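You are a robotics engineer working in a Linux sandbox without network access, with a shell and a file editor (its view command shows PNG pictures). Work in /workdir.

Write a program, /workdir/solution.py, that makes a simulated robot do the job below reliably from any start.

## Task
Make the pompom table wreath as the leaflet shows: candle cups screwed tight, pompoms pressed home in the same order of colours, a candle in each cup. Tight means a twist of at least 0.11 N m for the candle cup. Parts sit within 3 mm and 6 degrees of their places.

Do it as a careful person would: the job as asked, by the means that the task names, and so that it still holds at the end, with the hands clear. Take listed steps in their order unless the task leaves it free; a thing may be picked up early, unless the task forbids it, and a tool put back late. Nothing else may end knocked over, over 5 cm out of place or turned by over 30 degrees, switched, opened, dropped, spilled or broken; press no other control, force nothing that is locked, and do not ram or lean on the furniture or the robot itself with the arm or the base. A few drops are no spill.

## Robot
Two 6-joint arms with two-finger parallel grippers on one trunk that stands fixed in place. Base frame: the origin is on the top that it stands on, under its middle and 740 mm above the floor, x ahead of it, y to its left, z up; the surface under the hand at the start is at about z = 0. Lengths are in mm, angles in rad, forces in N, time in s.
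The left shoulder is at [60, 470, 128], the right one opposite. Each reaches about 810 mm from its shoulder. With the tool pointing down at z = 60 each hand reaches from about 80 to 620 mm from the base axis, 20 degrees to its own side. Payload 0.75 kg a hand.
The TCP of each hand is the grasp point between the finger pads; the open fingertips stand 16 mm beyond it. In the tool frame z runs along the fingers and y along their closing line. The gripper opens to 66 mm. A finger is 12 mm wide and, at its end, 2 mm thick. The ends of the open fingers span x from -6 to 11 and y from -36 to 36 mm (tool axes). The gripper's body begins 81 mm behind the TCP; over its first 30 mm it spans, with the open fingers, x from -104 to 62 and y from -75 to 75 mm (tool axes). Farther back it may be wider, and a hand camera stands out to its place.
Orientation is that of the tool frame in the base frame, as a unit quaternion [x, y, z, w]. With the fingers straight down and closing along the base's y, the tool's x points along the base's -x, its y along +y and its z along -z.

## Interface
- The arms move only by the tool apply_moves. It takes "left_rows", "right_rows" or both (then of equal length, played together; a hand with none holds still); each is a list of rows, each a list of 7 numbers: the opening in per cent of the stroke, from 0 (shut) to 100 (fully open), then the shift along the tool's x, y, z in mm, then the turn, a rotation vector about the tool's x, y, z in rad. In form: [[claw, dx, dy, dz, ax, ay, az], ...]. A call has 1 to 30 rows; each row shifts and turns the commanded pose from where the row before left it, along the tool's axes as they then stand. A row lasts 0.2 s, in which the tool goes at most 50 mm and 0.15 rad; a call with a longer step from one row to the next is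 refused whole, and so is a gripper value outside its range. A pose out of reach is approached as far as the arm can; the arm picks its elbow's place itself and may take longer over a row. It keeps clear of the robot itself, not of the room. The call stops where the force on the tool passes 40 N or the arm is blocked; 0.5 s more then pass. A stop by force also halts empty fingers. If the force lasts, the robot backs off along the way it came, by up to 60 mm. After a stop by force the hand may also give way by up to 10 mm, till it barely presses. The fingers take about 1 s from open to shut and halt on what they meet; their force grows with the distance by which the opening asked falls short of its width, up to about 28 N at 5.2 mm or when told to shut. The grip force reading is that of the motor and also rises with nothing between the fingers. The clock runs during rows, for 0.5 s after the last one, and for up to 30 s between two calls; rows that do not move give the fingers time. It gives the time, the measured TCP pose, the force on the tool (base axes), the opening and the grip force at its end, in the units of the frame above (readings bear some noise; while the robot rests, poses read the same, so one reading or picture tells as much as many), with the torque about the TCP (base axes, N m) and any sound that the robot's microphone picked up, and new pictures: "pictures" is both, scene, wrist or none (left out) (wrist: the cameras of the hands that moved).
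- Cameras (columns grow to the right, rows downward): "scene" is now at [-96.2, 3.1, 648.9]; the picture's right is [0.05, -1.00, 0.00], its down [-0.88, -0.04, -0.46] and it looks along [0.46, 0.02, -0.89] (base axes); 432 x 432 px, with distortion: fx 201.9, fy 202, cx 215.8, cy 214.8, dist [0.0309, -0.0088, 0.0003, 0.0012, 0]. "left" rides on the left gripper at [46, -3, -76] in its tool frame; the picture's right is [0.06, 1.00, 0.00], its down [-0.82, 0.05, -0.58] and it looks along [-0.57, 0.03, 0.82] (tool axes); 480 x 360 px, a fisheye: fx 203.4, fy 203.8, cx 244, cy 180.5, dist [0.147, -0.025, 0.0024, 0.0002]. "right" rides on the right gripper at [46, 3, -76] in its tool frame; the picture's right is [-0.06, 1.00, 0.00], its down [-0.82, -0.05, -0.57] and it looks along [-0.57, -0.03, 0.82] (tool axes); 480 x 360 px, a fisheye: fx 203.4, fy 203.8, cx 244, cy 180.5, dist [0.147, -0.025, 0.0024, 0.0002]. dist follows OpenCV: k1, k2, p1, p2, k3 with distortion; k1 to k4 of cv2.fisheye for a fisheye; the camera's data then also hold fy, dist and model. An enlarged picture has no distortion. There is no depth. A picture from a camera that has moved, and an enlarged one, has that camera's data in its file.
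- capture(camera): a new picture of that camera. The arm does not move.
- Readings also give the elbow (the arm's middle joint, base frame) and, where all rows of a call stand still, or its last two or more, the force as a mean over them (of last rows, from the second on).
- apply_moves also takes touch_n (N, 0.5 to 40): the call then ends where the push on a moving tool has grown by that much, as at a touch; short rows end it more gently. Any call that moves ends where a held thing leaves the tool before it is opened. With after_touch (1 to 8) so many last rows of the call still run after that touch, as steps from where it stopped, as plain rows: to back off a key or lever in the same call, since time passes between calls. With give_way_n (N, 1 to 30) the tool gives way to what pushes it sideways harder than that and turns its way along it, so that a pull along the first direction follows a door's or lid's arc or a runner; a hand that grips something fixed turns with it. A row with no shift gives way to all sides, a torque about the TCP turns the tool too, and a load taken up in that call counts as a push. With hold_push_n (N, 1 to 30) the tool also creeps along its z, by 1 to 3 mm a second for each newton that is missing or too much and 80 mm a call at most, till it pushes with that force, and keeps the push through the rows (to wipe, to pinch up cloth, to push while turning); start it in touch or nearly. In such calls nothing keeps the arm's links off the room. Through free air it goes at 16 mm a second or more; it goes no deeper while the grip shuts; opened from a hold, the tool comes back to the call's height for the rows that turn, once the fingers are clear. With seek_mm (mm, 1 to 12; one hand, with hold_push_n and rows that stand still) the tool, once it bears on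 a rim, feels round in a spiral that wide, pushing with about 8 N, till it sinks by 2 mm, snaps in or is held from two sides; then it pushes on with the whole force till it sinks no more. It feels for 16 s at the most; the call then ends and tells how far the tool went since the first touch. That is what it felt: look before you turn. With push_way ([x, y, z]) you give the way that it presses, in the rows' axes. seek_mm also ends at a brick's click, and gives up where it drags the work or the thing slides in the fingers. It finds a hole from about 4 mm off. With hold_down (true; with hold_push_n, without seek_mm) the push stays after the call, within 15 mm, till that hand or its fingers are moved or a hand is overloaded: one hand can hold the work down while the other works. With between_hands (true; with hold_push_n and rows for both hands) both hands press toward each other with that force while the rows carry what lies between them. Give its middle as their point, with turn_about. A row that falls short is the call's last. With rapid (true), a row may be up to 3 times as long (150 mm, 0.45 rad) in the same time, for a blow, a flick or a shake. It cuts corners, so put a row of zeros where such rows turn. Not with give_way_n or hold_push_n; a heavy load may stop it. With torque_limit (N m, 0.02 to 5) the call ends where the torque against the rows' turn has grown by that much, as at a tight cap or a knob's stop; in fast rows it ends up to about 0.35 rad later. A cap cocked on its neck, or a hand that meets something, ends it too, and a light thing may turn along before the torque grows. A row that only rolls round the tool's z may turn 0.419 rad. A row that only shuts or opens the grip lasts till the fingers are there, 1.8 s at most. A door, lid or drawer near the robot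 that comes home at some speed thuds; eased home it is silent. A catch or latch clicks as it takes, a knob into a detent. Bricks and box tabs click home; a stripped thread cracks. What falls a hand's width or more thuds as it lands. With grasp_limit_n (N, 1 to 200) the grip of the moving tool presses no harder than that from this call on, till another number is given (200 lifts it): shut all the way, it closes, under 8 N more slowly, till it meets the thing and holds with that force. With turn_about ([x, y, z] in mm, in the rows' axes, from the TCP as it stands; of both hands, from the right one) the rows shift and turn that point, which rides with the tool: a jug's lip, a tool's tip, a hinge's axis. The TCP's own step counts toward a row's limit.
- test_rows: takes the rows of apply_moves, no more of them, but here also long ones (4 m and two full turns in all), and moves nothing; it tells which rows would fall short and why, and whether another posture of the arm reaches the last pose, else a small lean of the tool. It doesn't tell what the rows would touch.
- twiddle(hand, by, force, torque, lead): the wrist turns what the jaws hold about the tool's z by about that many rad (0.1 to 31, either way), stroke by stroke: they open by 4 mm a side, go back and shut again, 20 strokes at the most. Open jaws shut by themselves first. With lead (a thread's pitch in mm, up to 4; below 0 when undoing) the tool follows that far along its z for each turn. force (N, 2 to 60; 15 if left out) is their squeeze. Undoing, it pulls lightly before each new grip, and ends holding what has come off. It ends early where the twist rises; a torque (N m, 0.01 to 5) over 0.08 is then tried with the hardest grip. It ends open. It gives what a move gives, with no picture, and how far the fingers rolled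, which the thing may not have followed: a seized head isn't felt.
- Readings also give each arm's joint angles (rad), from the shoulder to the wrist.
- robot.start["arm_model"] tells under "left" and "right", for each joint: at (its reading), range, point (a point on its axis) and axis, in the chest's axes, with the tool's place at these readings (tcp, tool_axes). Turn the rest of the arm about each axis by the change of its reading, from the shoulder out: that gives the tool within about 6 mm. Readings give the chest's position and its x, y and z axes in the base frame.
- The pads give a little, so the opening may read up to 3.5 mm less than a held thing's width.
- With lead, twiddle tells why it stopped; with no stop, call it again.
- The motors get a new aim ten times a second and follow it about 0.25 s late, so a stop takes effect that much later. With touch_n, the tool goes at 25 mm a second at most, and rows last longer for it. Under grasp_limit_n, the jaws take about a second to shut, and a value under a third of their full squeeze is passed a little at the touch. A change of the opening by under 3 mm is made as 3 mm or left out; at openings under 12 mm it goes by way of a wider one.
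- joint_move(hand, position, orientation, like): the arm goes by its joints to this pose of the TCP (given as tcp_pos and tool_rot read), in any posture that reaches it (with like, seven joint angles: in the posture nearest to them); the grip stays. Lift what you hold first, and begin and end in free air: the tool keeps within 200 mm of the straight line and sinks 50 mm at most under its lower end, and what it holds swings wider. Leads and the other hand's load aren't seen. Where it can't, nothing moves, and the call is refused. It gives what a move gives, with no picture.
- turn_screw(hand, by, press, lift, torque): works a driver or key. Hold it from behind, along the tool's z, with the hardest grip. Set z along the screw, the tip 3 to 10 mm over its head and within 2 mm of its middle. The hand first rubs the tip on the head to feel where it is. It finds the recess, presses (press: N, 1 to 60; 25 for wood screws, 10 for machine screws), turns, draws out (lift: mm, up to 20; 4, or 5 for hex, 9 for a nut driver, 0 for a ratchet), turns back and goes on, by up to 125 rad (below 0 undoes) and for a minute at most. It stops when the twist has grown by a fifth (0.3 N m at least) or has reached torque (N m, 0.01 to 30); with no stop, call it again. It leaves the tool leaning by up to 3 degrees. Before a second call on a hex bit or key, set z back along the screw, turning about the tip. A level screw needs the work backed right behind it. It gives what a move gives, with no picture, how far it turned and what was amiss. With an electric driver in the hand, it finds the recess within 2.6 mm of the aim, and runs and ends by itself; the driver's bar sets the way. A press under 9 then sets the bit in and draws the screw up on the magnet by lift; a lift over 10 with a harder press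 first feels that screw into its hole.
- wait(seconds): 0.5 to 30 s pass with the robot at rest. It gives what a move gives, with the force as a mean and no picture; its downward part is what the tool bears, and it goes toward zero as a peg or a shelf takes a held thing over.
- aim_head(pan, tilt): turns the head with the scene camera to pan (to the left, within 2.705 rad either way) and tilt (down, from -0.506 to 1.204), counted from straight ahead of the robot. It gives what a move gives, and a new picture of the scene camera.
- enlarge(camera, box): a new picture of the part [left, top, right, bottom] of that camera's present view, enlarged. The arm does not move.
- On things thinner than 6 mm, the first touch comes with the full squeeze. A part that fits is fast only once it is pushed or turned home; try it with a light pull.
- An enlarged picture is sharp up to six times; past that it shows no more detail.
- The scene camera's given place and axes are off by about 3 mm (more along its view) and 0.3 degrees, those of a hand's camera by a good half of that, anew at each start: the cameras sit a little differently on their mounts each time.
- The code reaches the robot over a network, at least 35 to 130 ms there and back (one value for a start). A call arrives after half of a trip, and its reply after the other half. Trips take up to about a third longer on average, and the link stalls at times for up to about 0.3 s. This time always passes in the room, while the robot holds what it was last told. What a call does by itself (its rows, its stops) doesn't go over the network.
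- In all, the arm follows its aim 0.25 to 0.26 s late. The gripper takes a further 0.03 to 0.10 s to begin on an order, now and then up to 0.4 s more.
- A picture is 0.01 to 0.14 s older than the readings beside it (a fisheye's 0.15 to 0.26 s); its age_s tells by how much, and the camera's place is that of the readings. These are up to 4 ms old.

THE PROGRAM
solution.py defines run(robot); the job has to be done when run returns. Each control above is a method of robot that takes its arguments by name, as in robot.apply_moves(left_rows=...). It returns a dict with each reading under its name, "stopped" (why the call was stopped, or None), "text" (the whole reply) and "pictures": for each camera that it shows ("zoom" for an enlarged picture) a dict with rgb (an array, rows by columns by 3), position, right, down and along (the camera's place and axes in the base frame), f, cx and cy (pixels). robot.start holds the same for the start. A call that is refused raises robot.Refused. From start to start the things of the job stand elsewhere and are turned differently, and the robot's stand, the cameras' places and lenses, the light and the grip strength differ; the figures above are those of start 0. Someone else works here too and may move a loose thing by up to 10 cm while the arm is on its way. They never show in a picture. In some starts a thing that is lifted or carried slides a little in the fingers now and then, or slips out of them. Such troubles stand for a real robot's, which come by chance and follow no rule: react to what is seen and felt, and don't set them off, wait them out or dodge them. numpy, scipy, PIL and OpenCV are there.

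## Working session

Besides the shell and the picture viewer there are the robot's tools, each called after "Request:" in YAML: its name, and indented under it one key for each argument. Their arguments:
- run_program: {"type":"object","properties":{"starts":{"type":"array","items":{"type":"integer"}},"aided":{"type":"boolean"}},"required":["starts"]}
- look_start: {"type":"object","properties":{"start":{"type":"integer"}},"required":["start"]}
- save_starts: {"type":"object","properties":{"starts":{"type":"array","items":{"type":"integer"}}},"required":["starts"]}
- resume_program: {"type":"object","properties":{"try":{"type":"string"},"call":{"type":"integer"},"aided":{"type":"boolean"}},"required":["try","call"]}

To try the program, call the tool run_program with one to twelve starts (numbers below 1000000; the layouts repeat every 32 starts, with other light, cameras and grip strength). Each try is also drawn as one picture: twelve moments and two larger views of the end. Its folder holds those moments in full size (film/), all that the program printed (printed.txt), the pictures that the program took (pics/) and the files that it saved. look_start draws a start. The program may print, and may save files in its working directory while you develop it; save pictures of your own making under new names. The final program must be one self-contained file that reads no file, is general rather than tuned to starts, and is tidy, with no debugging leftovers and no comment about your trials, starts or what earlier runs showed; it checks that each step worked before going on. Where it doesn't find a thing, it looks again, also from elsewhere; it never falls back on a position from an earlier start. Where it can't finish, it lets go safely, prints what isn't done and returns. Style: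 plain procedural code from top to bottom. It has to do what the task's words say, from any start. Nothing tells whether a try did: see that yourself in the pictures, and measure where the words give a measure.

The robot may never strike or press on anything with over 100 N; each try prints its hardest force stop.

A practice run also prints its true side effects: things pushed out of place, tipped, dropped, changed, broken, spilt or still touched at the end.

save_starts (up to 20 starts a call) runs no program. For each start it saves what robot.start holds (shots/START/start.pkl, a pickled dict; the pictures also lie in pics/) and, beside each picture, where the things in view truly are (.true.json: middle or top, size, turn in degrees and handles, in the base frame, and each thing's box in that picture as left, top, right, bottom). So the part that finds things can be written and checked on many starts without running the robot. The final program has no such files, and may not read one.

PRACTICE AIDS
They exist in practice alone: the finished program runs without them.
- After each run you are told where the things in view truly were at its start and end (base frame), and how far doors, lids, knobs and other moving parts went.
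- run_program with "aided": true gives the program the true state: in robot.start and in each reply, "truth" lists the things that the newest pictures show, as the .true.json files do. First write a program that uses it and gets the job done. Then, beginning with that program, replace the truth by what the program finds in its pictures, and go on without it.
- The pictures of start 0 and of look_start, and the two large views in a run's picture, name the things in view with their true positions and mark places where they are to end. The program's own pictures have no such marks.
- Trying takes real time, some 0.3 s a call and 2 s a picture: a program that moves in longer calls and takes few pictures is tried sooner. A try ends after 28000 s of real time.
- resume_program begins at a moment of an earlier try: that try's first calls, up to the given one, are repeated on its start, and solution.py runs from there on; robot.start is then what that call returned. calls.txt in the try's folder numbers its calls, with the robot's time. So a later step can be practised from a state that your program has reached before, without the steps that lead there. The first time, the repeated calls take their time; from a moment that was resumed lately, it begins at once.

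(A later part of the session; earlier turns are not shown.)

View /workdir/v/m.png

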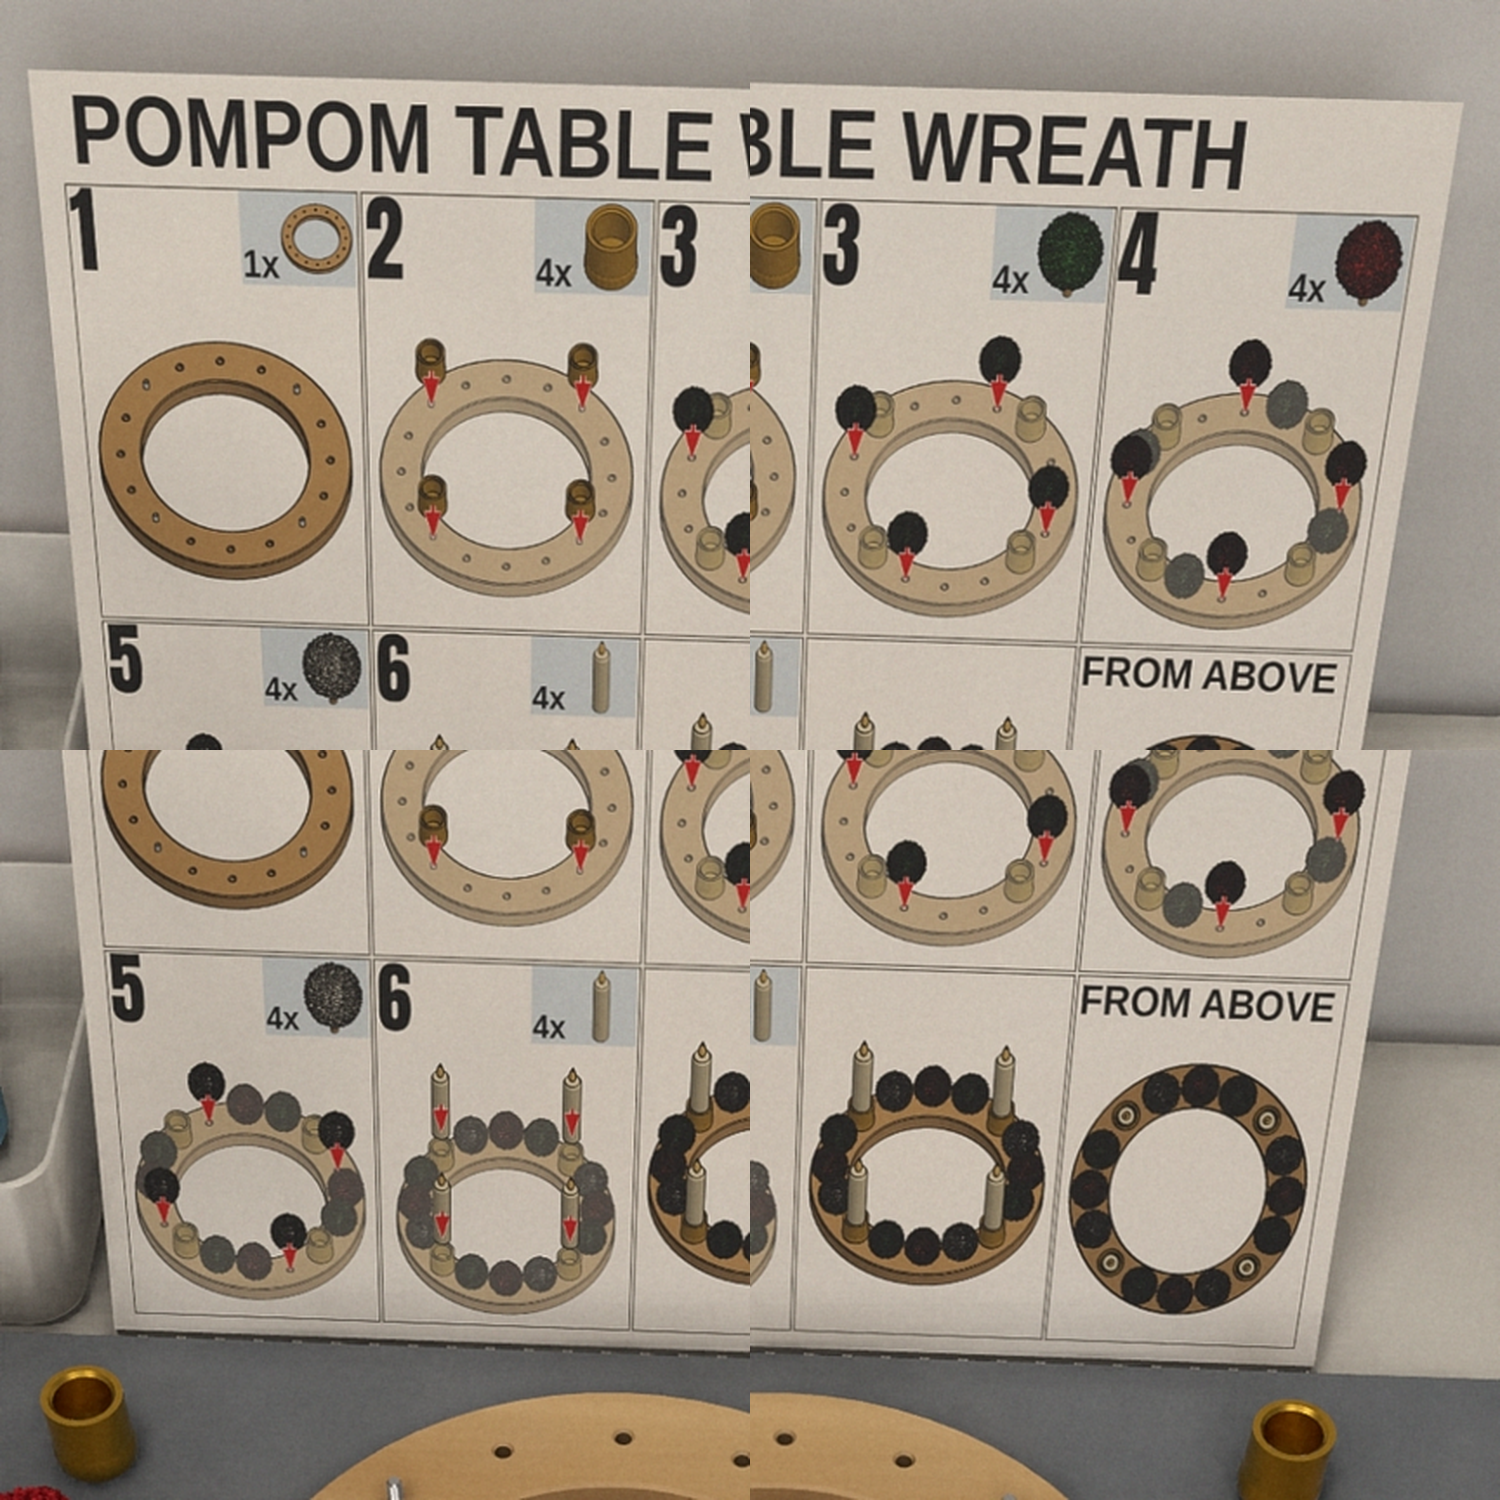

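View /workdir/v/m2.png

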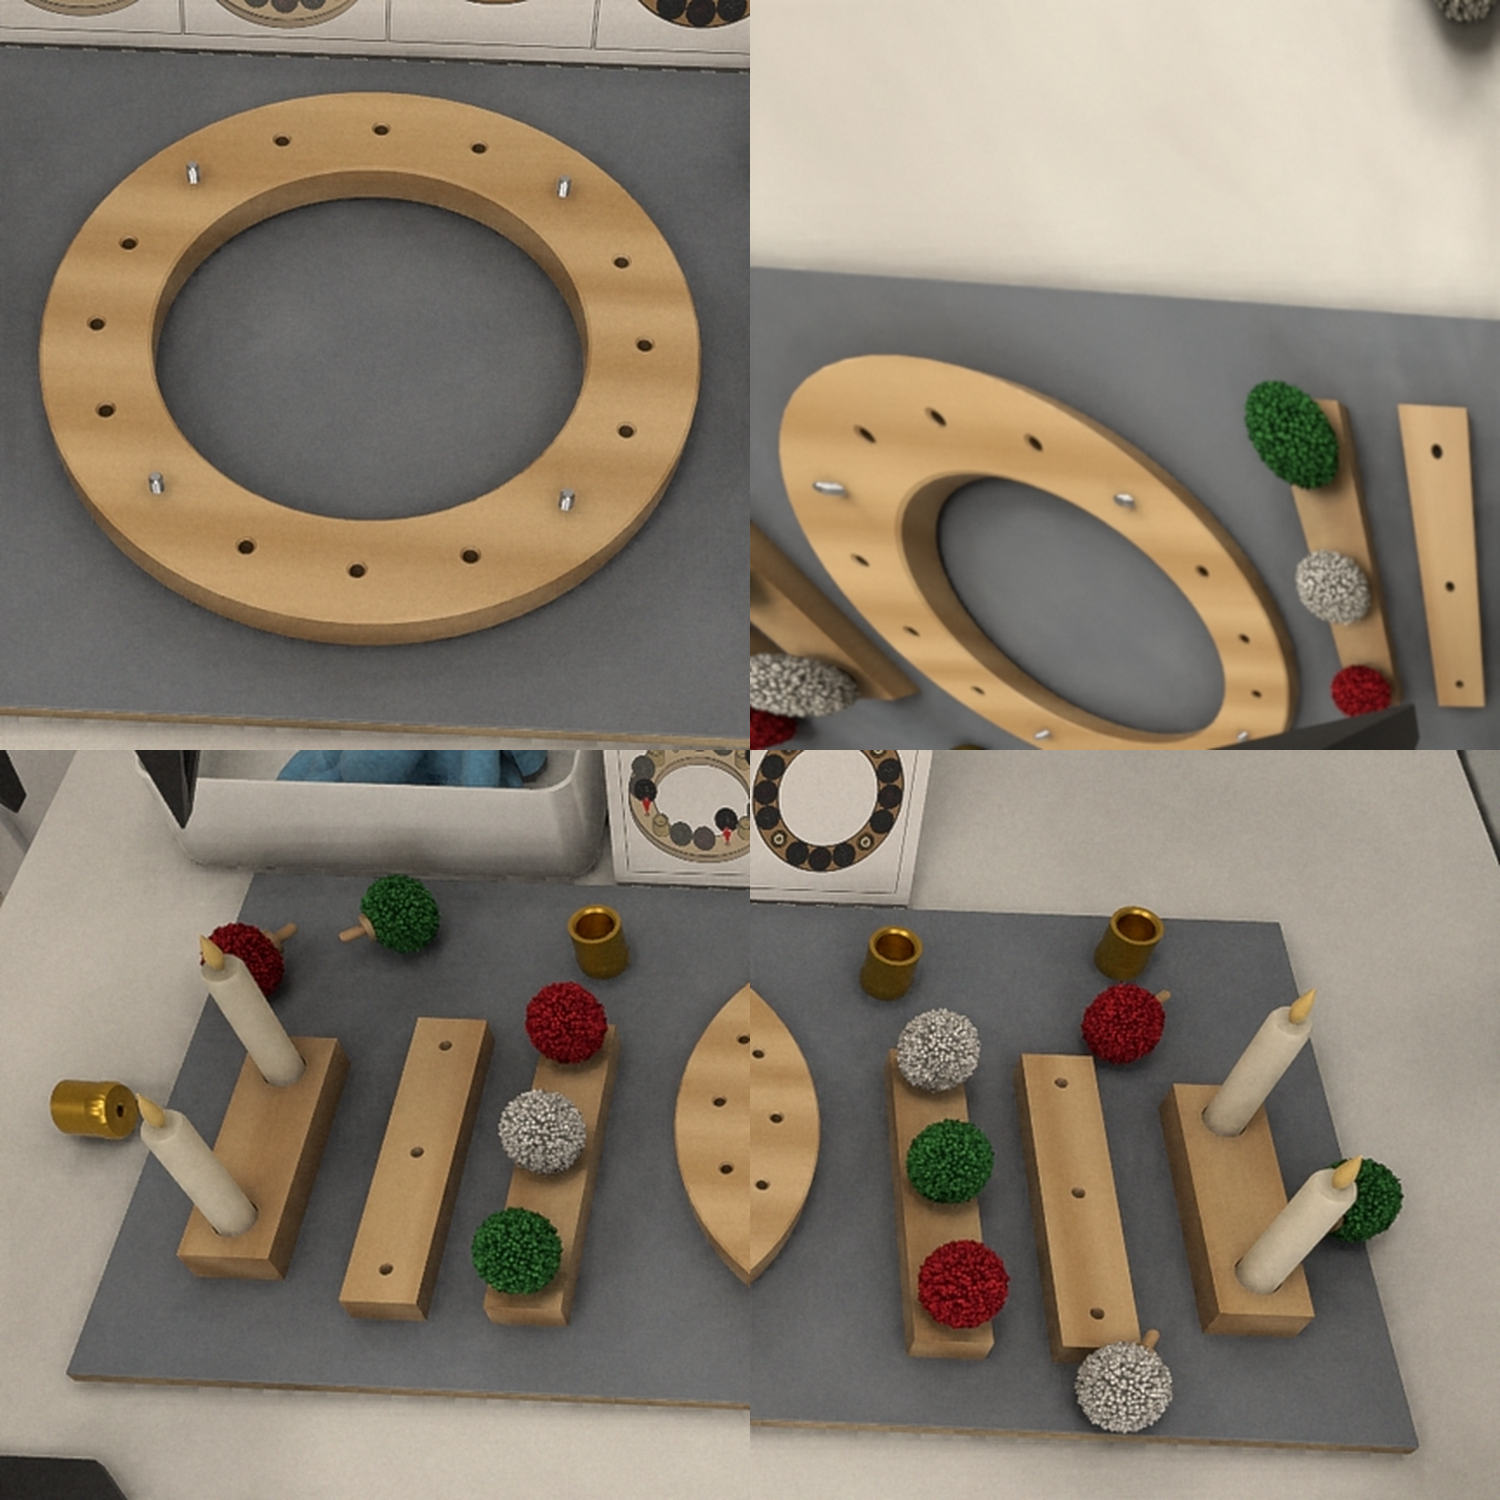

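```bash
cd /workdir; cat > t_list.py <<'EOF'
import json,glob,pickle
for i in range(32):
    th={}
    for f in glob.glob(f'shots/{i}/pics/*.true.json'):
        for t in json.load(open(f))['things']:
            th[(t['name'],tuple(t['centre']))]=t
    s=pickle.load(open(f'shots/{i}/start.pkl','rb'))
    print(i,'L',s['left_tcp_pos'],'R',s['right_tcp_pos'],'cam',s['pictures']['scene']['position'],s['pictures']['scene']['f'],s['head pan, tilt'])
    for nm in sorted(set(k[0] for k in th)):
        print('   ',nm[-6:],' '.join(f"({t['centre'][0]:.0f},{t['centre'][1]:.0f},{t['centre'][2]:.0f}" + (f" T{t['tilt']} y{t['yaw']:.0f})" if t['tilt']>5 else ')') for k,t in th.items() if k[0]==nm))
EOF
python3 t_list.py
```

```text
0 L [347.7, 354.3, 266.1] R [394.6, -469.9, 202.3] cam [-96.2   3.1 648.9] 201.9 [0.049, 1.089]
    candle (294,385,72) (394,385,72) (294,-345,72) (394,-345,72)
    le cup (373,494,16 T91 y-5) (504,225,25) (506,-170,25) (529,-314,25)
    pompom (511,353,30 T90 y43) (339,-399,30 T90 y43) (269,225,42) (344,-185,42) (419,225,42) (466,-306,30 T90 y-132) (479,426,30 T90 y-120) (269,-185,42)
1 L [297.9, 432.9, 268.4] R [395.1, -470.1, 202.3] cam [-92.6   0.8 652.3] 208.0 [0.012, 1.037]
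    candle (294,385,72) (394,385,72) (294,-345,72) (394,-345,72)
    le cup (488,429,25) (504,225,25) (499,-163,25) (541,-254,25)
    pompom (208,360,31 T90 y-79) (129,-243,18 T67 y-57) (233,210,30 T92 y-60) (344,-185,42) (419,225,42) (481,-343,31 T90 y-138) (482,307,31 T90 y178) (120,-145,18 T68 y63)
2 L [316.9, 414.0, 320.4] R [394.7, -470.3, 202.2] cam [-88.2   2.  657.3] 219.9 [0.028, 0.965]
    candle (294,385,72) (394,385,72) (294,-345,72) (394,-345,72)
    le cup (497,425,25) (479,218,25) (504,-185,25) (495,-357,25)
    pompom (198,302,24 T113 y162) (481,-267,30 T90 y63) (276,202,42) (344,-185,42) (419,225,42) (419,-260,42) (470,298,30 T90 y73) (229,-177,30 T90 y19)
3 L [327.8, 260.7, 286.6] R [284.0, -45.4, 257.4] cam [-84.3  -3.2 662.4] 172.7 [-0.042, 0.895]
    candle (294,335,72) (394,335,72) (294,-395,72) (394,-395,72)
    le cup (451,328,25) (514,147,25) (504,-235,25) (533,-330,25)
    pompom (526,287,31 T90 y-137) (262,-445,31 T90 y0) (228,153,30 T90 y19) (344,-235,42) (419,175,42) (338,-348,35 T34 y166) (419,250,42) (233,-238,30 T90 y-35)
4 L [325.3, 263.8, 294.4] R [287.2, 2.3, 222.3] cam [-84.    6.7 663. ] 207.5 [0.087, 0.888]
    candle (294,385,72) (394,385,72) (294,-345,72) (394,-345,72)
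    le cup (527,332,25) (509,234,25) (485,-194,25) (561,-343,25)
    pompom (479,407,30 T90 y84) (269,-260,42) (269,225,42) (344,-185,42) (419,225,42) (280,-402,30 T90 y-148) (363,522,18 T67 y170) (206,-143,30 T90 y126)
5 L [373.2, 329.8, 264.1] R [349.6, -33.2, 222.5] cam [-81.4  -3.  666.6] 220.6 [-0.038, 0.841]
    candle (294,385,72) (394,385,72) (294,-345,72) (394,-345,72)
    le cup (474,438,25) (483,204,25) (504,-185,25) (505,-370,25)
    pompom (527,281,31 T90 y-173) (261,-413,31 T90 y-45) (269,225,42) (344,-185,42) (419,225,42) (437,-488,18 T67 y147) (439,354,30 T90 y169) (269,-185,42)
6 L [281.6, 310.5, 330.1] R [394.7, -470.2, 202.3] cam [-95.9  -2.7 649.1] 206.2 [-0.044, 1.086]
    candle (294,385,72) (394,385,72) (294,-345,72) (394,-345,72)
    le cup (464,396,25) (504,225,25) (504,-185,25) (537,-289,25)
    pompom (356,332,39) (398,-407,30 T90 y66) (222,210,30 T90 y-73) (344,-185,42) (419,225,42) (482,-353,30 T90 y-11) (239,380,30 T90 y-18) (269,-185,42)
7 L [309.4, 337.1, 327.9] R [287.5, -7.0, 222.4] cam [-98.9   5.6 646.6] 166.2 [0.093, 1.126]
    candle (294,385,72) (394,385,72) (294,-345,72) (394,-345,72)
    le cup (476,281,25) (504,225,25) (497,-173,25)
    pompom (500,386,30 T90 y11) (269,-260,42) (174,195,18 T67 y-166) (344,-185,42) (419,225,42) (480,-271,30 T90 y105) (409,457,30 T90 y-53) (222,-196,30 T90 y47) (488,-354,30 T90 y45)
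8 L [303.3, 397.3, 284.8] R [394.5, -469.2, 201.9] cam [-85.7   5.7 660.6] 181.8 [0.077, 0.92]
    candle (294,385,72) (394,385,72) (294,-345,72) (394,-345,72)
    le cup (353,457,25) (504,225,25) (504,-185,25) (561,-229,25)
    pompom (358,332,35 T90 y132) (403,-406,31 T90 y51) (269,225,42) (344,-185,42) (407,189,31 T94 y158) (444,-338,27 T69 y-60) (232,444,31 T90 y39) (269,-185,42)
9 L [291.9, 301.0, 338.7] R [395.0, -468.6, 202.2] cam [-90.4   3.  654.7] 189.2 [0.042, 1.0]
    candle (294,385,72) (394,385,72) (294,-345,72) (394,-345,72)
    le cup (464,432,25) (518,209,25) (492,-160,25) (540,-239,25)
    pompom (219,434,30 T90 y-105) (226,-386,31 T90 y-177) (269,225,42) (344,-185,42) (419,225,42) (461,-208,34 T115 y54) (271,328,39) (269,-185,42)
10 L [304.9, 401.4, 345.8] R [395.0, -469.3, 202.3] cam [-92.7  -4.6 652.4] 182.7 [-0.07, 1.035]
    candle (294,385,72) (394,385,72) (294,-345,72) (394,-345,72)
    le cup (532,317,25) (504,225,25) (481,-157,25) (551,-295,25)
    pompom (348,460,31 T90 y152) (323,-528,22 T90 y68) (60,175,18 T67 y-105) (344,-185,42) (419,225,42) (303,-402,31 T90 y15) (429,346,30 T90 y68) (164,-164,18 T67 y177)
11 L [282.4, 356.1, 303.3] R [286.7, -2.0, 222.5] cam [-81.2   3.2 666.8] 190.8 [0.04, 0.838]
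    candle (294,385,72) (394,385,72) (294,-345,72) (394,-345,72)
    le cup (539,393,25) (496,234,25) (504,-185,25) (513,-245,25)
    pompom (236,428,31 T90 y-82) (239,-408,31 T90 y154) (269,225,42) (344,-185,42) (419,225,42) (237,-304,31 T90 y136) (399,523,22 T90 y120) (269,-185,42)
12 L [271.8, 384.8, 330.0] R [395.1, -469.4, 202.1] cam [-94.4   7.6 650.9] 218.6 [0.115, 1.056]
    candle (294,435,72) (394,435,72) (294,-295,72) (394,-295,72)
    le cup (364,506,25) (504,275,25) (496,-120,25) (516,-272,25)
    pompom (456,434,30 T90 y102) (344,-359,30 T90 y-145) (228,286,30 T90 y-121) (344,-135,42) (419,275,42) (456,-341,30 T90 y62) (232,415,30 T90 y-62) (269,-135,42)
13 L [352.4, 387.1, 293.0] R [394.5, -469.2, 202.6] cam [-84.1   1.4 662.6] 173.6 [0.019, 0.894]
    candle (294,335,72) (394,335,72) (294,-395,72) (394,-395,72)
    le cup (449,382,25) (474,167,25) (479,-242,25) (518,-405,25)
    pompom (221,348,31 T90 y151) (269,-310,42) (211,154,31 T90 y-104) (344,-235,42) (419,175,42) (419,-310,42) (450,309,31 T90 y92) (225,-229,30 T90 y9)
14 L [271.3, 375.2, 320.6] R [395.0, -470.1, 202.4] cam [-87.6   6.  658.2] 222.1 [0.084, 0.951]
    candle (294,385,72) (394,385,72) (294,-345,72) (394,-345,72)
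    le cup (471,381,25) (504,225,25) (475,-188,25) (520,-301,25)
    pompom (226,357,31 T90 y-11) (368,-518,18 T68 y49) (206,204,31 T90 y-119) (344,-185,42) (460,229,33 T113 y-3) (459,-342,31 T90 y37) (490,284,31 T90 y-74) (233,-193,30 T90 y-95)
15 L [292.9, 429.1, 319.9] R [287.9, 1.3, 222.7] cam [-81.9   7.2 666.3] 182.5 [0.093, 0.843]
    candle (294,435,72) (394,435,72) (294,-295,72) (394,-295,72)
    le cup (221,470,25) (504,275,25) (509,-117,25) (513,-256,25)
    pompom (296,502,30 T90 y77) (309,-351,30 T90 y-136) (269,275,42) (344,-135,42) (419,275,42) (464,-383,19 T75 y-32) (498,365,30 T90 y10) (269,-135,42)
16 L [300.4, 291.8, 293.3] R [394.8, -470.1, 202.2] cam [-98.9   2.1 646.4] 168.9 [0.035, 1.129]
    candle (294,385,72) (394,385,72) (294,-345,72) (394,-345,72)
    le cup (488,339,25) (485,195,25) (484,-180,25) (540,-256,25)
    pompom (221,419,30 T90 y56) (269,-260,42) (246,212,42) (344,-185,42) (419,225,42) (330,-401,30 T90 y80) (308,450,30 T90 y-65) (214,-161,30 T90 y117)
17 L [444.6, 362.6, 224.9] R [395.0, -469.8, 202.4] cam [-97.3  -1.1 647.8] 174.0 [-0.017, 1.107]
    candle (294,385,72) (394,385,72) (294,-345,72) (394,-345,72)
    le cup (495,334,25) (492,237,25) (504,-185,25) (583,-314,20 T23 y173)
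    pompom (527,365,31 T90 y-85) (319,-298,35 T34 y81) (159,171,22 T90 y173) (344,-185,42) (419,225,42) (504,-279,31 T90 y-14) (446,439,31 T90 y122) (269,-185,42)
18 L [373.1, 349.2, 225.6] R [349.9, -33.5, 222.3] cam [-86.7   3.7 659.2] 170.0 [0.051, 0.937]
    candle (294,385,72) (394,385,72) (294,-345,72) (394,-345,72)
    le cup (533,298,25) (482,226,25) (522,-190,25) (530,-367,25)
    pompom (237,380,30 T90 y-86) (428,-391,30 T90 y-53) (269,225,42) (344,-185,42) (419,225,42) (419,-260,42) (419,300,42) (269,-185,42)
19 L [406.7, 393.8, 266.9] R [287.2, 2.2, 222.5] cam [-96.5   5.3 648.7] 202.9 [0.084, 1.091]
    candle (294,385,72) (394,385,72) (294,-345,72) (394,-345,72)
    le cup (463,447,25) (491,240,25) (526,-158,25)
    pompom (488,319,30 T90 y-13) (269,225,42) (344,-185,42) (419,225,42) (276,-409,30 T90 y133) (357,487,27 T140 y-161) (226,-175,30 T90 y24) (238,-313,30 T90 y9) (344,225,42)
20 L [363.5, 468.3, 280.3] R [394.4, -470.4, 201.9] cam [-81.7   4.1 666.3] 218.9 [0.052, 0.845]
    candle (294,385,72) (394,385,72) (294,-345,72) (394,-345,72)
    le cup (504,310,25) (500,206,25) (479,-180,25) (539,-253,25)
    pompom (237,333,34 T114 y179) (473,-270,31 T90 y106) (216,233,31 T90 y59) (332,-144,34 T114 y102) (419,225,42) (230,-317,31 T90 y146) (417,334,33 T100 y167) (269,-185,42)
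21 L [263.0, 326.8, 355.3] R [394.9, -470.2, 202.3] cam [-83.6   1.3 663.4] 220.7 [0.017, 0.883]
    candle (294,385,72) (394,385,72) (294,-345,72) (394,-345,72)
    le cup (486,373,25) (504,225,25) (476,-194,25) (500,-363,25)
    pompom (217,282,30 T90 y-152) (269,-260,42) (269,225,42) (344,-185,42) (419,225,42) (409,-403,30 T90 y141) (459,434,30 T90 y-140) (269,-185,42)
22 L [281.9, 408.1, 275.5] R [394.5, -470.1, 202.1] cam [-84.7   7.3 662.3] 180.8 [0.096, 0.897]
    candle (294,385,72) (394,385,72) (294,-345,72) (394,-345,72)
    le cup (348,453,25) (504,225,25) (515,-182,25) (552,-322,25)
    pompom (344,300,42) (269,-260,42) (230,227,30 T90 y18) (344,-185,42) (419,225,42) (317,-390,30 T90 y85) (207,406,31 T90 y143) (269,-185,42)
23 L [344.6, 388.7, 319.1] R [396.6, -606.9, 211.4] cam [-98.3   3.3 647. ] 166.8 [0.054, 1.119]
    candle (294,385,72) (394,385,72) (294,-345,72) (394,-345,72)
    le cup (526,294,25) (507,194,25) (504,-185,25) (498,-236,25)
    pompom (349,335,39) (241,-373,31 T90 y82) (118,262,18 T67 y-58) (344,-185,42) (419,225,42) (419,-260,42) (281,439,31 T90 y28) (226,-171,30 T90 y-78)
24 L [320.1, 335.8, 286.0] R [394.9, -469.8, 202.2] cam [-76.6   0.  674.8] 163.6 [0.0, 0.738]
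    candle (294,385,72) (394,385,72) (294,-345,72) (394,-345,72)
    le cup (522,418,25) (504,225,25) (472,-187,25) (513,-352,25)
    pompom (229,417,30 T90 y20) (235,-377,30 T90 y-27) (269,225,42) (344,-185,42) (419,225,42) (453,-376,30 T90 y-118) (531,310,30 T90 y115) (269,-185,42)
25 L [375.3, 380.9, 281.6] R [286.5, -3.0, 222.5] cam [-96.7   3.9 648.4] 191.9 [0.061, 1.094]
    candle (294,385,72) (394,385,72) (294,-345,72) (394,-345,72)
    le cup (541,295,25) (504,225,25) (489,-190,25)
    pompom (507,289,36 T140 y-19) (269,-260,42) (231,230,30 T90 y-21) (344,-185,42) (419,225,42) (485,-325,31 T90 y72) (219,340,31 T90 y149) (72,-170,18 T67 y61) (344,225,42)
26 L [305.9, 286.6, 344.5] R [286.4, -16.3, 222.9] cam [-8.68e+01  3.00e-01  6.59e+02] 205.4 [0.003, 0.941]
    candle (294,385,72) (394,385,72) (294,-345,72) (394,-345,72)
    le cup (530,324,25) (504,225,25) (504,-185,25) (559,-235,25)
    pompom (386,434,31 T90 y-100) (235,-287,30 T90 y180) (209,228,31 T90 y123) (344,-185,42) (419,225,42) (419,-260,42) (479,422,31 T90 y-98) (269,-185,42)
27 L [268.6, 369.3, 299.5] R [394.4, -469.5, 201.9] cam [-92.9  -7.1 652.4] 198.2 [-0.105, 1.035]
    candle (294,385,72) (394,385,72) (294,-345,72) (394,-345,72)
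    le cup (364,444,25) (504,225,25) (504,-185,25) (603,-234,16 T91 y90)
    pompom (271,332,35 T92 y85) (423,-401,31 T90 y95) (263,186,30 T90 y-28) (344,-185,42) (419,225,42) (272,-519,18 T68 y121) (551,293,31 T90 y14) (269,-185,42)
28 L [294.3, 383.0, 301.4] R [395.0, -470.1, 202.3] cam [-94.9  -2.5 650. ] 191.3 [-0.038, 1.07]
    candle (294,385,72) (394,385,72) (294,-345,72) (394,-345,72)
    le cup (451,368,25) (504,225,25) (483,-191,25) (552,-251,25)
    pompom (221,403,30 T90 y-94) (269,-260,42) (234,207,30 T90 y-42) (344,-185,42) (458,202,34 T114 y-17) (467,-397,31 T90 y-163) (208,316,31 T90 y79) (269,-185,42)
29 L [341.7, 415.0, 327.5] R [285.7, -21.6, 222.6] cam [-82.1  -0.9 665.6] 174.4 [-0.012, 0.853]
    candle (294,385,72) (394,385,72) (294,-345,72) (394,-345,72)
    le cup (533,393,25) (504,225,25) (523,-163,25) (559,-229,25)
    pompom (221,361,31 T90 y-170) (228,-403,31 T90 y-144) (269,225,42) (344,-185,42) (419,225,42) (369,-417,31 T90 y162) (508,365,31 T90 y-1) (215,-182,31 T90 y-162)
30 L [415.2, 436.5, 225.1] R [394.6, -469.8, 202.2] cam [-96.7   3.2 648.3] 199.5 [0.052, 1.096]
    candle (294,385,72) (394,385,72) (294,-345,72) (394,-345,72)
    le cup (337,453,25) (476,220,25) (504,-185,25) (512,-242,25)
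    pompom (144,274,18 T67 y78) (251,-388,30 T90 y96) (269,225,42) (344,-185,42) (419,225,42) (338,-292,35 T91 y-126) (464,333,31 T90 y57) (223,-173,31 T90 y30)
31 L [281.2, 310.9, 314.9] R [394.6, -470.2, 202.0] cam [-91.9   3.7 653.2] 172.0 [0.054, 1.023]
    candle (294,385,72) (394,385,72) (294,-345,72) (394,-345,72)
    le cup (448,395,25) (504,225,25) (490,-199,25) (508,-334,25)
    pompom (288,336,33 T89 y-68) (283,-299,36 T29 y56) (166,222,30 T180 y-179) (344,-185,42) (419,225,42) (419,-260,42) (427,543,25 T114 y-52) (269,-185,42)
```

```bash
cd /workdir
cat > solution.py <<'EOF'
import numpy as np, time, pickle, os
from scipy.spatial.transform import Rotation as Ro
def run(robot):
    def show(n,r,h='left'):
        print(n,'t',r['clock'],r['stopped'],r[h+'_tcp_pos'],r[h+'_tool_rot'],'F',r[h+'_force'],r[h+'_ft_torque'],r[h+'_gripper_width'],r[h+'_grip_force'],r[h+'_joint angles'],'real',round(time.time()-t0,1))
    t0=time.time()
    show('start',robot.start)
    r=robot.apply_moves(left_rows=[[100,0,0,0,0,0,0]]); show('zero',r); print(r['text'])
    r=robot.apply_moves(left_rows=[[100,0,0,0,0,0,0]]); show('zero',r)
    for i in range(3):
        r=robot.apply_moves(left_rows=[[100,0,-40,0,0,0,0]]*2); show('y-80',r)
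        r=robot.wait(seconds=1); show('wait',r)
    for d in [1,1,1,1,1,-1,-1,-1,-1,-1,-1,-1]:
        r=robot.apply_moves(left_rows=[[100,d,0,0,0,0,0]]); show(f'x{d}',r)
    for d in [1,1,1,1,1,-1,-1,-1,-1,-1,-1,-1]:
        r=robot.apply_moves(left_rows=[[100,0,d,0,0,0,0]]); show(f'y{d}',r)
    for d in [1,1,1,1,1,-1,-1,-1,-1,-1,-1,-1]:
        r=robot.apply_moves(left_rows=[[100,0,0,d,0,0,0]]); show(f'z{d}',r)
    r=robot.joint_move(hand='left',position=[330,120,150],orientation=[0,1,0,0]); show('jm',r); print(r['text'])
    r=robot.apply_moves(left_rows=[[100,0,0,0,0,0,0]],pictures='both'); show('zero',r)
    r=robot.test_rows(left_rows=[[100,-200,-100,0,0,0,0]]); print(r)
    r=robot.apply_moves(left_rows=[[0,0,0,0,0,0,0]],pictures='wrist'); show('shut',r)
    r=robot.apply_moves(left_rows=[[50,0,0,0,0,0,0]],pictures='wrist'); show('half',r)
    r=robot.capture(camera='left'); print(r['text'], r.keys(),time.time()-t0)
    r=robot.enlarge(camera='left',box=[180,90,300,180]); print(r['text'], r.keys(),time.time()-t0)
    r=robot.aim_head(pan=0.0,tilt=0.9); print(r['text'],time.time()-t0)
    t=time.time(); a=np.random.rand(1000,1000); [a@a for _ in range(5)]; print('cpu',time.time()-t,os.cpu_count())
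EOF
```

```text
(no output)
```

Request:
run_program:
  starts: [0]

```text
start 0: the program ran to its end; ended at 43 s after 52 calls; force stops 0; side effects: none; picture: runs/004_start0/film.png
truly, at the start (base frame, mm): battery candle middle [294.0, 385.0, 72.0], turned -90.0 degrees; battery candle middle [394.0, 385.0, 72.0], turned -90.0 degrees; battery candle middle [294.0, -345.0, 72.0], turned -90.0 degrees; battery candle middle [394.0, -345.0, 72.0], turned -90.0 degrees; candle cup middle [373.0, 494.0, 16.0], turned -5.0 degrees; candle cup middle [504.0, 225.0, 25.0], turned -90.0 degrees; candle cup middle [506.0, -170.0, 25.0], turned 99.0 degrees; candle cup middle [529.0, -314.0, 25.0], turned 125.0 degrees; wreath pompom middle [511.0, 353.0, 30.0], turned 43.0 degrees; wreath pompom middle [339.0, -399.0, 30.0], turned 43.0 degrees; wreath pompom middle [269.0, 225.0, 42.0], turned -90.0 degrees; wreath pompom middle [344.0, -185.0, 42.0], turned -90.0 degrees; wreath pompom middle [419.0, 225.0, 42.0], turned -90.0 degrees; wreath pompom middle [466.0, -306.0, 30.0], turned -132.0 degrees; wreath pompom middle [479.0, 426.0, 30.0], turned -120.0 degrees; wreath pompom middle [269.0, -185.0, 42.0], turned -90.0 degrees
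truly, at the end (base frame, mm): battery candle middle [294.0, 385.0, 72.0], turned -90.0 degrees; battery candle middle [394.0, 385.0, 72.0], turned -90.0 degrees; battery candle middle [294.0, -345.0, 72.0], turned -90.0 degrees; battery candle middle [394.0, -345.0, 72.0], turned -90.0 degrees; candle cup middle [373.0, 494.0, 16.0], turned -5.0 degrees; candle cup middle [506.0, -170.0, 25.0], turned 99.0 degrees; candle cup middle [529.0, -314.0, 25.0], turned 125.0 degrees; wreath pompom middle [511.0, 353.0, 30.0], turned 43.0 degrees; wreath pompom middle [339.0, -399.0, 30.0], turned 43.0 degrees; wreath pompom middle [269.0, 225.0, 42.0], turned -90.0 degrees; wreath pompom middle [344.0, -185.0, 42.0], turned -90.0 degrees; wreath pompom middle [419.0, 225.0, 42.0], turned -90.0 degrees; wreath pompom middle [466.0, -306.0, 30.0], turned -132.0 degrees; wreath pompom middle [479.0, 426.0, 30.0], turned -120.0 degrees; wreath pompom middle [269.0, -185.0, 42.0], turned -90.0 degrees; wreath pompom middle [232.0, -270.0, 30.0], turned -114.0 degrees
.0, 1.0, 0.014, -0.011]
left_force: [3.7, -3.8, 0.4]
left_ft_torque: [0.0, -0.01, -0.05]
left_gripper_width: 65.9
left_grip_force: 0.1
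left_joint angles: [0.909, 0.332, 0.0, 1.424, 0.0, 1.419, 0.908]
left_elbow: [155.0, 349.0, 392.0]
right_tcp_pos: [395.1, -469.9, 202.6]
right_tool_rot: [-0.002, 1.0, 0.0, -0.01]
right_force: [-0.6, 0.0, 0.5]
right_ft_torque: [-0.04, 0.02, 0.0]
right_gripper_width: 65.9
right_grip_force: 0.1
right_joint angles: [0.0, -0.063, 0.0, 1.73, 0.0, 1.494, -0.005]
right_elbow: [101.1, -470.0, 431.1]
chest position: [0.1, -0.0, 127.9]
chest axes: [[1.0, 0.0, 0.0], [0.0, 1.0, 0.0], [0.0, 0.0, 1.0]]
head pan, tilt: [0.049, 1.089]
zero t 38.6 None [331.3, 121.5, 136.6] [0.0, 1.0, 0.013, -0.009] F [3.7, -3.8, 0.3] [0.01, 0.05, -0.03] 65.9 0.1 [0.909, 0.332, 0.0, 1.428, 0.0, 1.417, 0.908] real 57.9
{'stopped': None, 'text': 'left hand would fall short: row 1 (row 1: the arm is stretched; short by 92.0 mm and 0.0 rad; no clear posture reaches the last pose from here)', 'left hand would fall short': 'row 1 (row 1: the arm is stretched; short by 92.0 mm and 0.0 rad; no clear posture reaches the last pose from here)', 'pictures': {}}
shut t 40.2 None [331.1, 121.5, 136.7] [0.0, 1.0, 0.013, -0.009] F [1.9, -3.2, -0.5] [0.02, -0.02, -0.02] 0.0 22.2 [0.909, 0.33, 0.0, 1.428, 0.0, 1.417, 0.908] real 61.7
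half t 41.4 None [331.0, 121.6, 136.7] [0.0, 1.0, 0.013, -0.009] F [2.9, -3.0, 0.1] [0.01, -0.01, -0.09] 32.9 0.1 [0.909, 0.33, 0.0, 1.429, 0.0, 1.417, 0.908] real 64.5
taken dict_keys(['stopped', 'text', 'taken', 'pictures']) 65.89360022544861
3.78 times; it has an f, cx and cy of its own dict_keys(['stopped', 'text', '3.78 times; it has an f, cx and cy of its own', 'pictures']) 67.30928993225098
clock: 42.7
left_tcp_pos: [330.9, 121.6, 136.8]
left_tool_rot: [0.0, 1.0, 0.013, -0.009]
left_force: [2.2, -2.8, -0.3]
left_ft_torque: [0.0, 0.04, -0.04]
left_gripper_width: 32.9
left_grip_force: 0.1
left_joint angles: [0.909, 0.33, 0.0, 1.429, 0.0, 1.417, 0.908]
left_elbow: [154.0, 349.2, 393.0]
right_tcp_pos: [395.1, -469.9, 202.6]
right_tool_rot: [-0.002, 1.0, 0.0, -0.01]
right_force: [0.3, 0.2, -0.1]
right_ft_torque: [0.0, 0.01, 0.05]
right_gripper_width: 65.9
right_grip_force: 0.0
right_joint angles: [0.0, -0.063, 0.0, 1.73, 0.0, 1.494, -0.005]
right_elbow: [101.1, -470.0, 431.1]
chest position: [0.1, -0.0, 127.9]
chest axes: [[1.0, 0.0, 0.0], [0.0, 1.0, 0.0], [0.0, 0.0, 1.0]]
head pan, tilt: [0.0, 0.902] 69.64726519584656
cpu 0.4316842555999756 2
```

```bash
cd /workdir; d=$(ls -d runs/*/ | tail -1); echo $d; cat $d/printed.txt | cut -c1-330 | grep -v '^right_\|^chest\|^left_'
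```

```text
runs/004_start0/
start t 0.0 None [347.7, 354.3, 266.1] [0.001, 1.0, 0.004, -0.009] F [-0.1, 0.0, 0.0] [0.0, -0.03, 0.01] 65.9 0.1 [0.382, -0.145, 0.0, 1.606, -0.002, 1.7, 0.38] real 0.0
zero t 0.8 None [347.8, 354.2, 266.0] [0.001, 1.0, 0.004, -0.009] F [1.7, 0.4, 1.0] [0.01, 0.07, 0.04] 65.9 0.1 [0.382, -0.145, 0.0, 1.606, -0.002, 1.7, 0.38] real 1.2
clock: 0.8
left joints allow a turn about the tool's z of: [3.316, -2.618]
head pan, tilt: [0.049, 1.089]
zero t 1.5 None [347.7, 354.3, 266.0] [0.001, 1.0, 0.004, -0.009] F [1.6, -0.9, 1.3] [0.04, 0.03, 0.03] 65.9 0.0 [0.382, -0.145, 0.0, 1.607, -0.002, 1.7, 0.38] real 2.4
y-80 t 2.5 None [347.4, 276.9, 264.1] [0.003, 1.0, 0.007, -0.009] F [-2.3, 1.9, -2.8] [0.02, -0.05, -0.01] 65.9 0.1 [0.592, -0.023, 0.0, 1.478, -0.002, 1.709, 0.586] real 3.9
wait t 4.0 None [348.1, 276.3, 264.5] [0.002, 1.0, 0.007, -0.009] F [-3.2, 1.6, -2.1] [-0.04, -0.05, -0.04] 65.9 0.0 [0.592, -0.019, 0.0, 1.473, -0.002, 1.71, 0.588] real 5.8
y-80 t 5.0 None [346.7, 197.6, 262.2] [0.003, 1.0, 0.009, -0.008] F [-2.9, 2.9, -2.7] [0.02, -0.02, -0.06] 65.9 0.0 [0.761, 0.152, 0.0, 1.264, 0.0, 1.751, 0.754] real 7.2
wait t 6.6 None [347.5, 196.8, 263.2] [0.002, 1.0, 0.008, -0.008] F [-2.5, 4.6, -2.0] [-0.04, -0.01, -0.05] 65.9 0.0 [0.761, 0.154, 0.0, 1.258, 0.0, 1.752, 0.756] real 9.9
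y-80 t 7.5 None [347.9, 116.3, 262.9] [0.003, 1.0, 0.011, -0.008] F [-3.6, 4.9, -3.4] [0.01, -0.06, -0.04] 65.9 0.1 [0.888, 0.403, 0.0, 0.892, 0.0, 1.874, 0.881] real 11.1
wait t 9.1 None [348.3, 115.6, 263.8] [0.003, 1.0, 0.01, -0.007] F [-4.1, 4.3, -2.2] [-0.01, -0.03, -0.01] 65.9 0.0 [0.888, 0.407, 0.0, 0.883, 0.0, 1.876, 0.883] real 12.6
x1 t 9.8 None [348.3, 115.6, 263.8] [0.002, 1.0, 0.01, -0.007] F [0.3, 1.0, -0.4] [0.03, 0.0, 0.01] 65.9 0.0 [0.888, 0.407, 0.0, 0.883, 0.0, 1.876, 0.885] real 13.5
x1 t 10.6 None [348.5, 115.3, 263.7] [0.001, 1.0, 0.009, -0.006] F [0.0, -0.3, 0.3] [0.07, 0.06, -0.04] 65.9 0.0 [0.888, 0.407, 0.0, 0.883, 0.0, 1.874, 0.887] real 14.2
x1 t 11.4 None [348.0, 114.7, 263.4] [0.0, 1.0, 0.009, -0.006] F [1.5, -0.9, 1.0] [0.06, 0.02, -0.02] 65.9 0.1 [0.89, 0.407, 0.0, 0.883, 0.0, 1.874, 0.888] real 15.8
x1 t 12.1 None [346.7, 113.5, 263.4] [0.0, 1.0, 0.009, -0.006] F [2.0, -2.3, 2.0] [0.03, 0.01, -0.07] 65.9 0.0 [0.894, 0.407, 0.0, 0.883, 0.0, 1.873, 0.892] real 16.9
x1 t 12.9 None [345.9, 113.6, 259.8] [0.0, 1.0, 0.011, -0.008] F [3.1, -3.9, 2.3] [0.06, 0.05, -0.06] 65.9 0.2 [0.895, 0.407, 0.0, 0.895, 0.0, 1.868, 0.894] real 17.8
x-1 t 13.6 None [345.6, 113.9, 259.8] [0.0, 1.0, 0.012, -0.009] F [-1.6, 1.4, -1.8] [-0.01, -0.06, -0.06] 65.9 0.0 [0.895, 0.407, 0.0, 0.895, 0.0, 1.869, 0.894] real 19.0
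x-1 t 14.4 None [345.5, 113.9, 259.9] [0.0, 1.0, 0.012, -0.009] F [0.3, -0.6, 0.0] [0.03, 0.03, -0.01] 65.9 0.1 [0.895, 0.407, 0.0, 0.895, 0.0, 1.869, 0.894] real 20.0
x-1 t 15.2 None [345.6, 113.8, 260.0] [0.0, 1.0, 0.012, -0.009] F [-3.7, 4.6, -3.8] [-0.04, -0.02, 0.02] 65.9 0.2 [0.895, 0.407, 0.0, 0.895, 0.0, 1.871, 0.894] real 20.9
x-1 t 15.9 None [345.7, 113.7, 261.5] [0.0, 1.0, 0.011, -0.008] F [-3.8, 4.1, -4.3] [-0.05, -0.03, 0.02] 65.9 0.1 [0.895, 0.407, 0.0, 0.89, 0.0, 1.873, 0.894] real 22.0
x-1 t 16.7 None [345.8, 113.6, 261.7] [0.0, 1.0, 0.011, -0.008] F [-3.8, 4.7, -3.9] [-0.05, -0.01, 0.04] 65.9 0.1 [0.895, 0.407, 0.0, 0.888, 0.0, 1.873, 0.894] real 23.7
x-1 t 17.4 None [346.4, 114.1, 262.0] [0.001, 1.0, 0.011, -0.008] F [-3.4, 3.9, -2.4] [0.02, -0.03, 0.06] 65.9 0.0 [0.894, 0.407, 0.0, 0.888, 0.0, 1.873, 0.89] real 24.7
x-1 t 18.2 None [346.8, 114.4, 261.9] [0.001, 1.0, 0.011, -0.008] F [-2.8, 4.1, -2.7] [-0.02, -0.05, 0.03] 65.9 0.1 [0.892, 0.407, 0.0, 0.888, 0.0, 1.873, 0.888] real 25.7
y1 t 18.9 None [347.2, 113.9, 262.3] [0.001, 1.0, 0.01, -0.007] F [-4.6, 4.8, -3.3] [-0.03, -0.09, 0.01] 65.9 0.1 [0.892, 0.41, 0.0, 0.881, 0.0, 1.874, 0.888] real 26.9
y1 t 19.7 None [348.6, 114.6, 262.2] [0.001, 1.0, 0.01, -0.007] F [-3.1, 2.0, -1.5] [-0.03, -0.02, 0.0] 65.9 0.1 [0.888, 0.41, 0.0, 0.881, 0.0, 1.874, 0.887] real 28.2
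y1 t 20.5 None [349.0, 114.6, 261.7] [0.001, 1.0, 0.01, -0.007] F [2.5, -4.0, 2.7] [0.03, 0.04, 0.03] 65.9 0.1 [0.888, 0.41, 0.0, 0.883, 0.0, 1.873, 0.885] real 29.2
y1 t 21.2 None [349.8, 115.3, 261.7] [0.001, 1.0, 0.01, -0.007] F [2.9, -4.3, 2.2] [0.03, 0.02, 0.03] 65.9 0.0 [0.887, 0.41, 0.0, 0.885, 0.0, 1.873, 0.883] real 30.0
y1 t 22.0 None [349.5, 115.8, 258.0] [0.001, 1.0, 0.012, -0.01] F [3.2, -5.4, 2.8] [0.05, 0.03, 0.06] 65.9 0.0 [0.885, 0.41, 0.0, 0.897, 0.0, 1.866, 0.881] real 31.3
y-1 t 22.8 None [349.5, 115.9, 257.9] [0.001, 1.0, 0.012, -0.01] F [2.7, -3.1, 1.9] [0.02, 0.02, 0.0] 65.9 0.0 [0.885, 0.41, 0.0, 0.899, 0.0, 1.866, 0.881] real 32.4
y-1 t 23.5 None [349.4, 116.0, 258.0] [0.001, 1.0, 0.012, -0.01] F [0.6, -0.3, 0.1] [-0.05, -0.01, -0.01] 65.9 0.0 [0.885, 0.41, 0.0, 0.899, 0.0, 1.866, 0.881] real 33.5
y-1 t 24.3 None [349.3, 116.4, 258.1] [0.001, 1.0, 0.013, -0.01] F [-2.9, 4.0, -2.9] [-0.06, -0.04, -0.03] 65.9 0.0 [0.885, 0.41, 0.0, 0.897, 0.0, 1.869, 0.881] real 34.5
y-1 t 25.0 None [349.6, 116.1, 261.7] [0.001, 1.0, 0.01, -0.008] F [-3.6, 4.3, -3.3] [-0.02, -0.04, 0.01] 65.9 0.2 [0.885, 0.41, 0.0, 0.885, 0.0, 1.874, 0.881] real 35.5
y-1 t 25.8 None [349.7, 115.9, 262.1] [0.001, 1.0, 0.01, -0.008] F [-3.9, 5.3, -3.7] [-0.03, -0.06, 0.04] 65.9 0.0 [0.885, 0.41, 0.0, 0.883, 0.0, 1.874, 0.881] real 36.5
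y-1 t 26.5 None [350.1, 115.5, 262.5] [0.001, 1.0, 0.01, -0.008] F [-4.6, 5.4, -2.2] [-0.04, -0.03, -0.03] 65.9 0.2 [0.885, 0.412, 0.0, 0.878, 0.0, 1.876, 0.881] real 37.6
y-1 t 27.3 None [351.0, 114.5, 261.7] [0.001, 1.0, 0.01, -0.008] F [-3.1, 5.5, -2.7] [-0.08, -0.03, -0.04] 65.9 0.1 [0.885, 0.419, 0.0, 0.869, 0.0, 1.88, 0.883] real 39.2
z1 t 28.1 None [351.2, 113.8, 262.0] [0.0, 1.0, 0.01, -0.008] F [-1.8, 2.8, -0.9] [0.03, 0.05, -0.01] 65.9 0.0 [0.887, 0.421, 0.0, 0.866, 0.0, 1.88, 0.885] real 40.3
z1 t 28.8 None [351.4, 113.1, 261.8] [0.0, 1.0, 0.009, -0.006] F [-1.1, 1.6, 0.2] [0.04, 0.0, -0.06] 65.9 0.1 [0.887, 0.421, 0.0, 0.866, 0.0, 1.876, 0.885] real 41.4
z1 t 29.6 None [351.4, 113.0, 261.8] [0.0, 1.0, 0.009, -0.006] F [-0.3, 0.8, 0.0] [0.05, 0.02, -0.05] 65.9 0.0 [0.887, 0.421, 0.0, 0.866, 0.0, 1.876, 0.885] real 42.4
z1 t 30.4 None [352.0, 112.4, 259.8] [0.0, 1.0, 0.008, -0.006] F [2.8, -2.0, 2.3] [0.02, 0.04, -0.04] 65.9 0.1 [0.887, 0.421, 0.0, 0.873, 0.0, 1.868, 0.885] real 43.5
z1 t 31.1 None [352.3, 112.0, 259.3] [0.0, 1.0, 0.007, -0.005] F [1.5, -2.1, 2.3] [0.04, 0.01, -0.01] 65.9 0.0 [0.887, 0.421, 0.0, 0.874, 0.0, 1.864, 0.885] real 44.6
z-1 t 31.9 None [352.0, 112.3, 259.4] [0.001, 1.0, 0.008, -0.006] F [0.0, 0.9, -0.5] [-0.06, -0.02, -0.02] 65.9 0.2 [0.887, 0.421, 0.0, 0.874, 0.0, 1.866, 0.885] real 45.6
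z-1 t 32.6 None [351.7, 112.6, 259.4] [0.001, 1.0, 0.009, -0.007] F [-0.1, 1.0, -0.3] [0.01, -0.09, -0.03] 65.9 0.1 [0.887, 0.422, 0.0, 0.874, 0.0, 1.869, 0.885] real 47.3
z-1 t 33.4 None [351.1, 113.4, 260.4] [0.001, 1.0, 0.01, -0.008] F [-3.6, 5.4, -3.0] [0.0, -0.07, -0.05] 65.9 0.0 [0.887, 0.422, 0.0, 0.871, 0.0, 1.874, 0.885] real 48.2
z-1 t 34.1 None [350.9, 113.6, 260.4] [0.001, 1.0, 0.01, -0.008] F [-3.9, 4.8, -3.7] [-0.03, -0.05, -0.03] 65.9 0.0 [0.887, 0.422, 0.0, 0.871, 0.0, 1.878, 0.885] real 49.1
z-1 t 34.9 None [350.6, 113.6, 262.5] [0.001, 1.0, 0.01, -0.008] F [-4.6, 5.0, -3.7] [-0.05, -0.05, -0.04] 65.9 0.1 [0.887, 0.422, 0.0, 0.862, 0.0, 1.883, 0.885] real 50.0
z-1 t 35.7 None [350.6, 113.5, 262.7] [0.001, 1.0, 0.01, -0.008] F [-4.5, 4.8, -3.1] [-0.04, -0.07, -0.02] 65.9 0.1 [0.887, 0.422, 0.0, 0.86, 0.0, 1.885, 0.885] real 51.0
z-1 t 36.4 None [350.5, 113.9, 263.8] [0.001, 1.0, 0.01, -0.008] F [-4.3, 6.2, -3.7] [-0.02, -0.06, 0.01] 65.9 0.0 [0.887, 0.424, 0.0, 0.853, 0.0, 1.89, 0.885] real 52.0
jm t 37.9 None [331.4, 121.3, 137.4] [0.0, 1.0, 0.014, -0.011] F [3.7, -3.8, 0.4] [0.0, -0.01, -0.05] 65.9 0.1 [0.909, 0.332, 0.0, 1.424, 0.0, 1.419, 0.908] real 54.3
clock: 37.9
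head pan, tilt: [0.049, 1.089]
zero t 38.6 None [331.3, 121.5, 136.6] [0.0, 1.0, 0.013, -0.009] F [3.7, -3.8, 0.3] [0.01, 0.05, -0.03] 65.9 0.1 [0.909, 0.332, 0.0, 1.428, 0.0, 1.417, 0.908] real 57.9
{'stopped': None, 'text': 'left hand would fall short: row 1 (row 1: the arm is stretched; short by 92.0 mm and 0.0 rad; no clear posture reaches the last pose from here)', 'left hand would fall short': 'row 1 (row 1: the arm is stretched; short by 92.0 mm and 0.0 rad; no clear posture reaches the last pose from here)', 'picture
shut t 40.2 None [331.1, 121.5, 136.7] [0.0, 1.0, 0.013, -0.009] F [1.9, -3.2, -0.5] [0.02, -0.02, -0.02] 0.0 22.2 [0.909, 0.33, 0.0, 1.428, 0.0, 1.417, 0.908] real 61.7
half t 41.4 None [331.0, 121.6, 136.7] [0.0, 1.0, 0.013, -0.009] F [2.9, -3.0, 0.1] [0.01, -0.01, -0.09] 32.9 0.1 [0.909, 0.33, 0.0, 1.429, 0.0, 1.417, 0.908] real 64.5
taken dict_keys(['stopped', 'text', 'taken', 'pictures']) 65.89360022544861
3.78 times; it has an f, cx and cy of its own dict_keys(['stopped', 'text', '3.78 times; it has an f, cx and cy of its own', 'pictures']) 67.30928993225098
clock: 42.7
head pan, tilt: [0.0, 0.902] 69.64726519584656
cpu 0.4316842555999756 2
```

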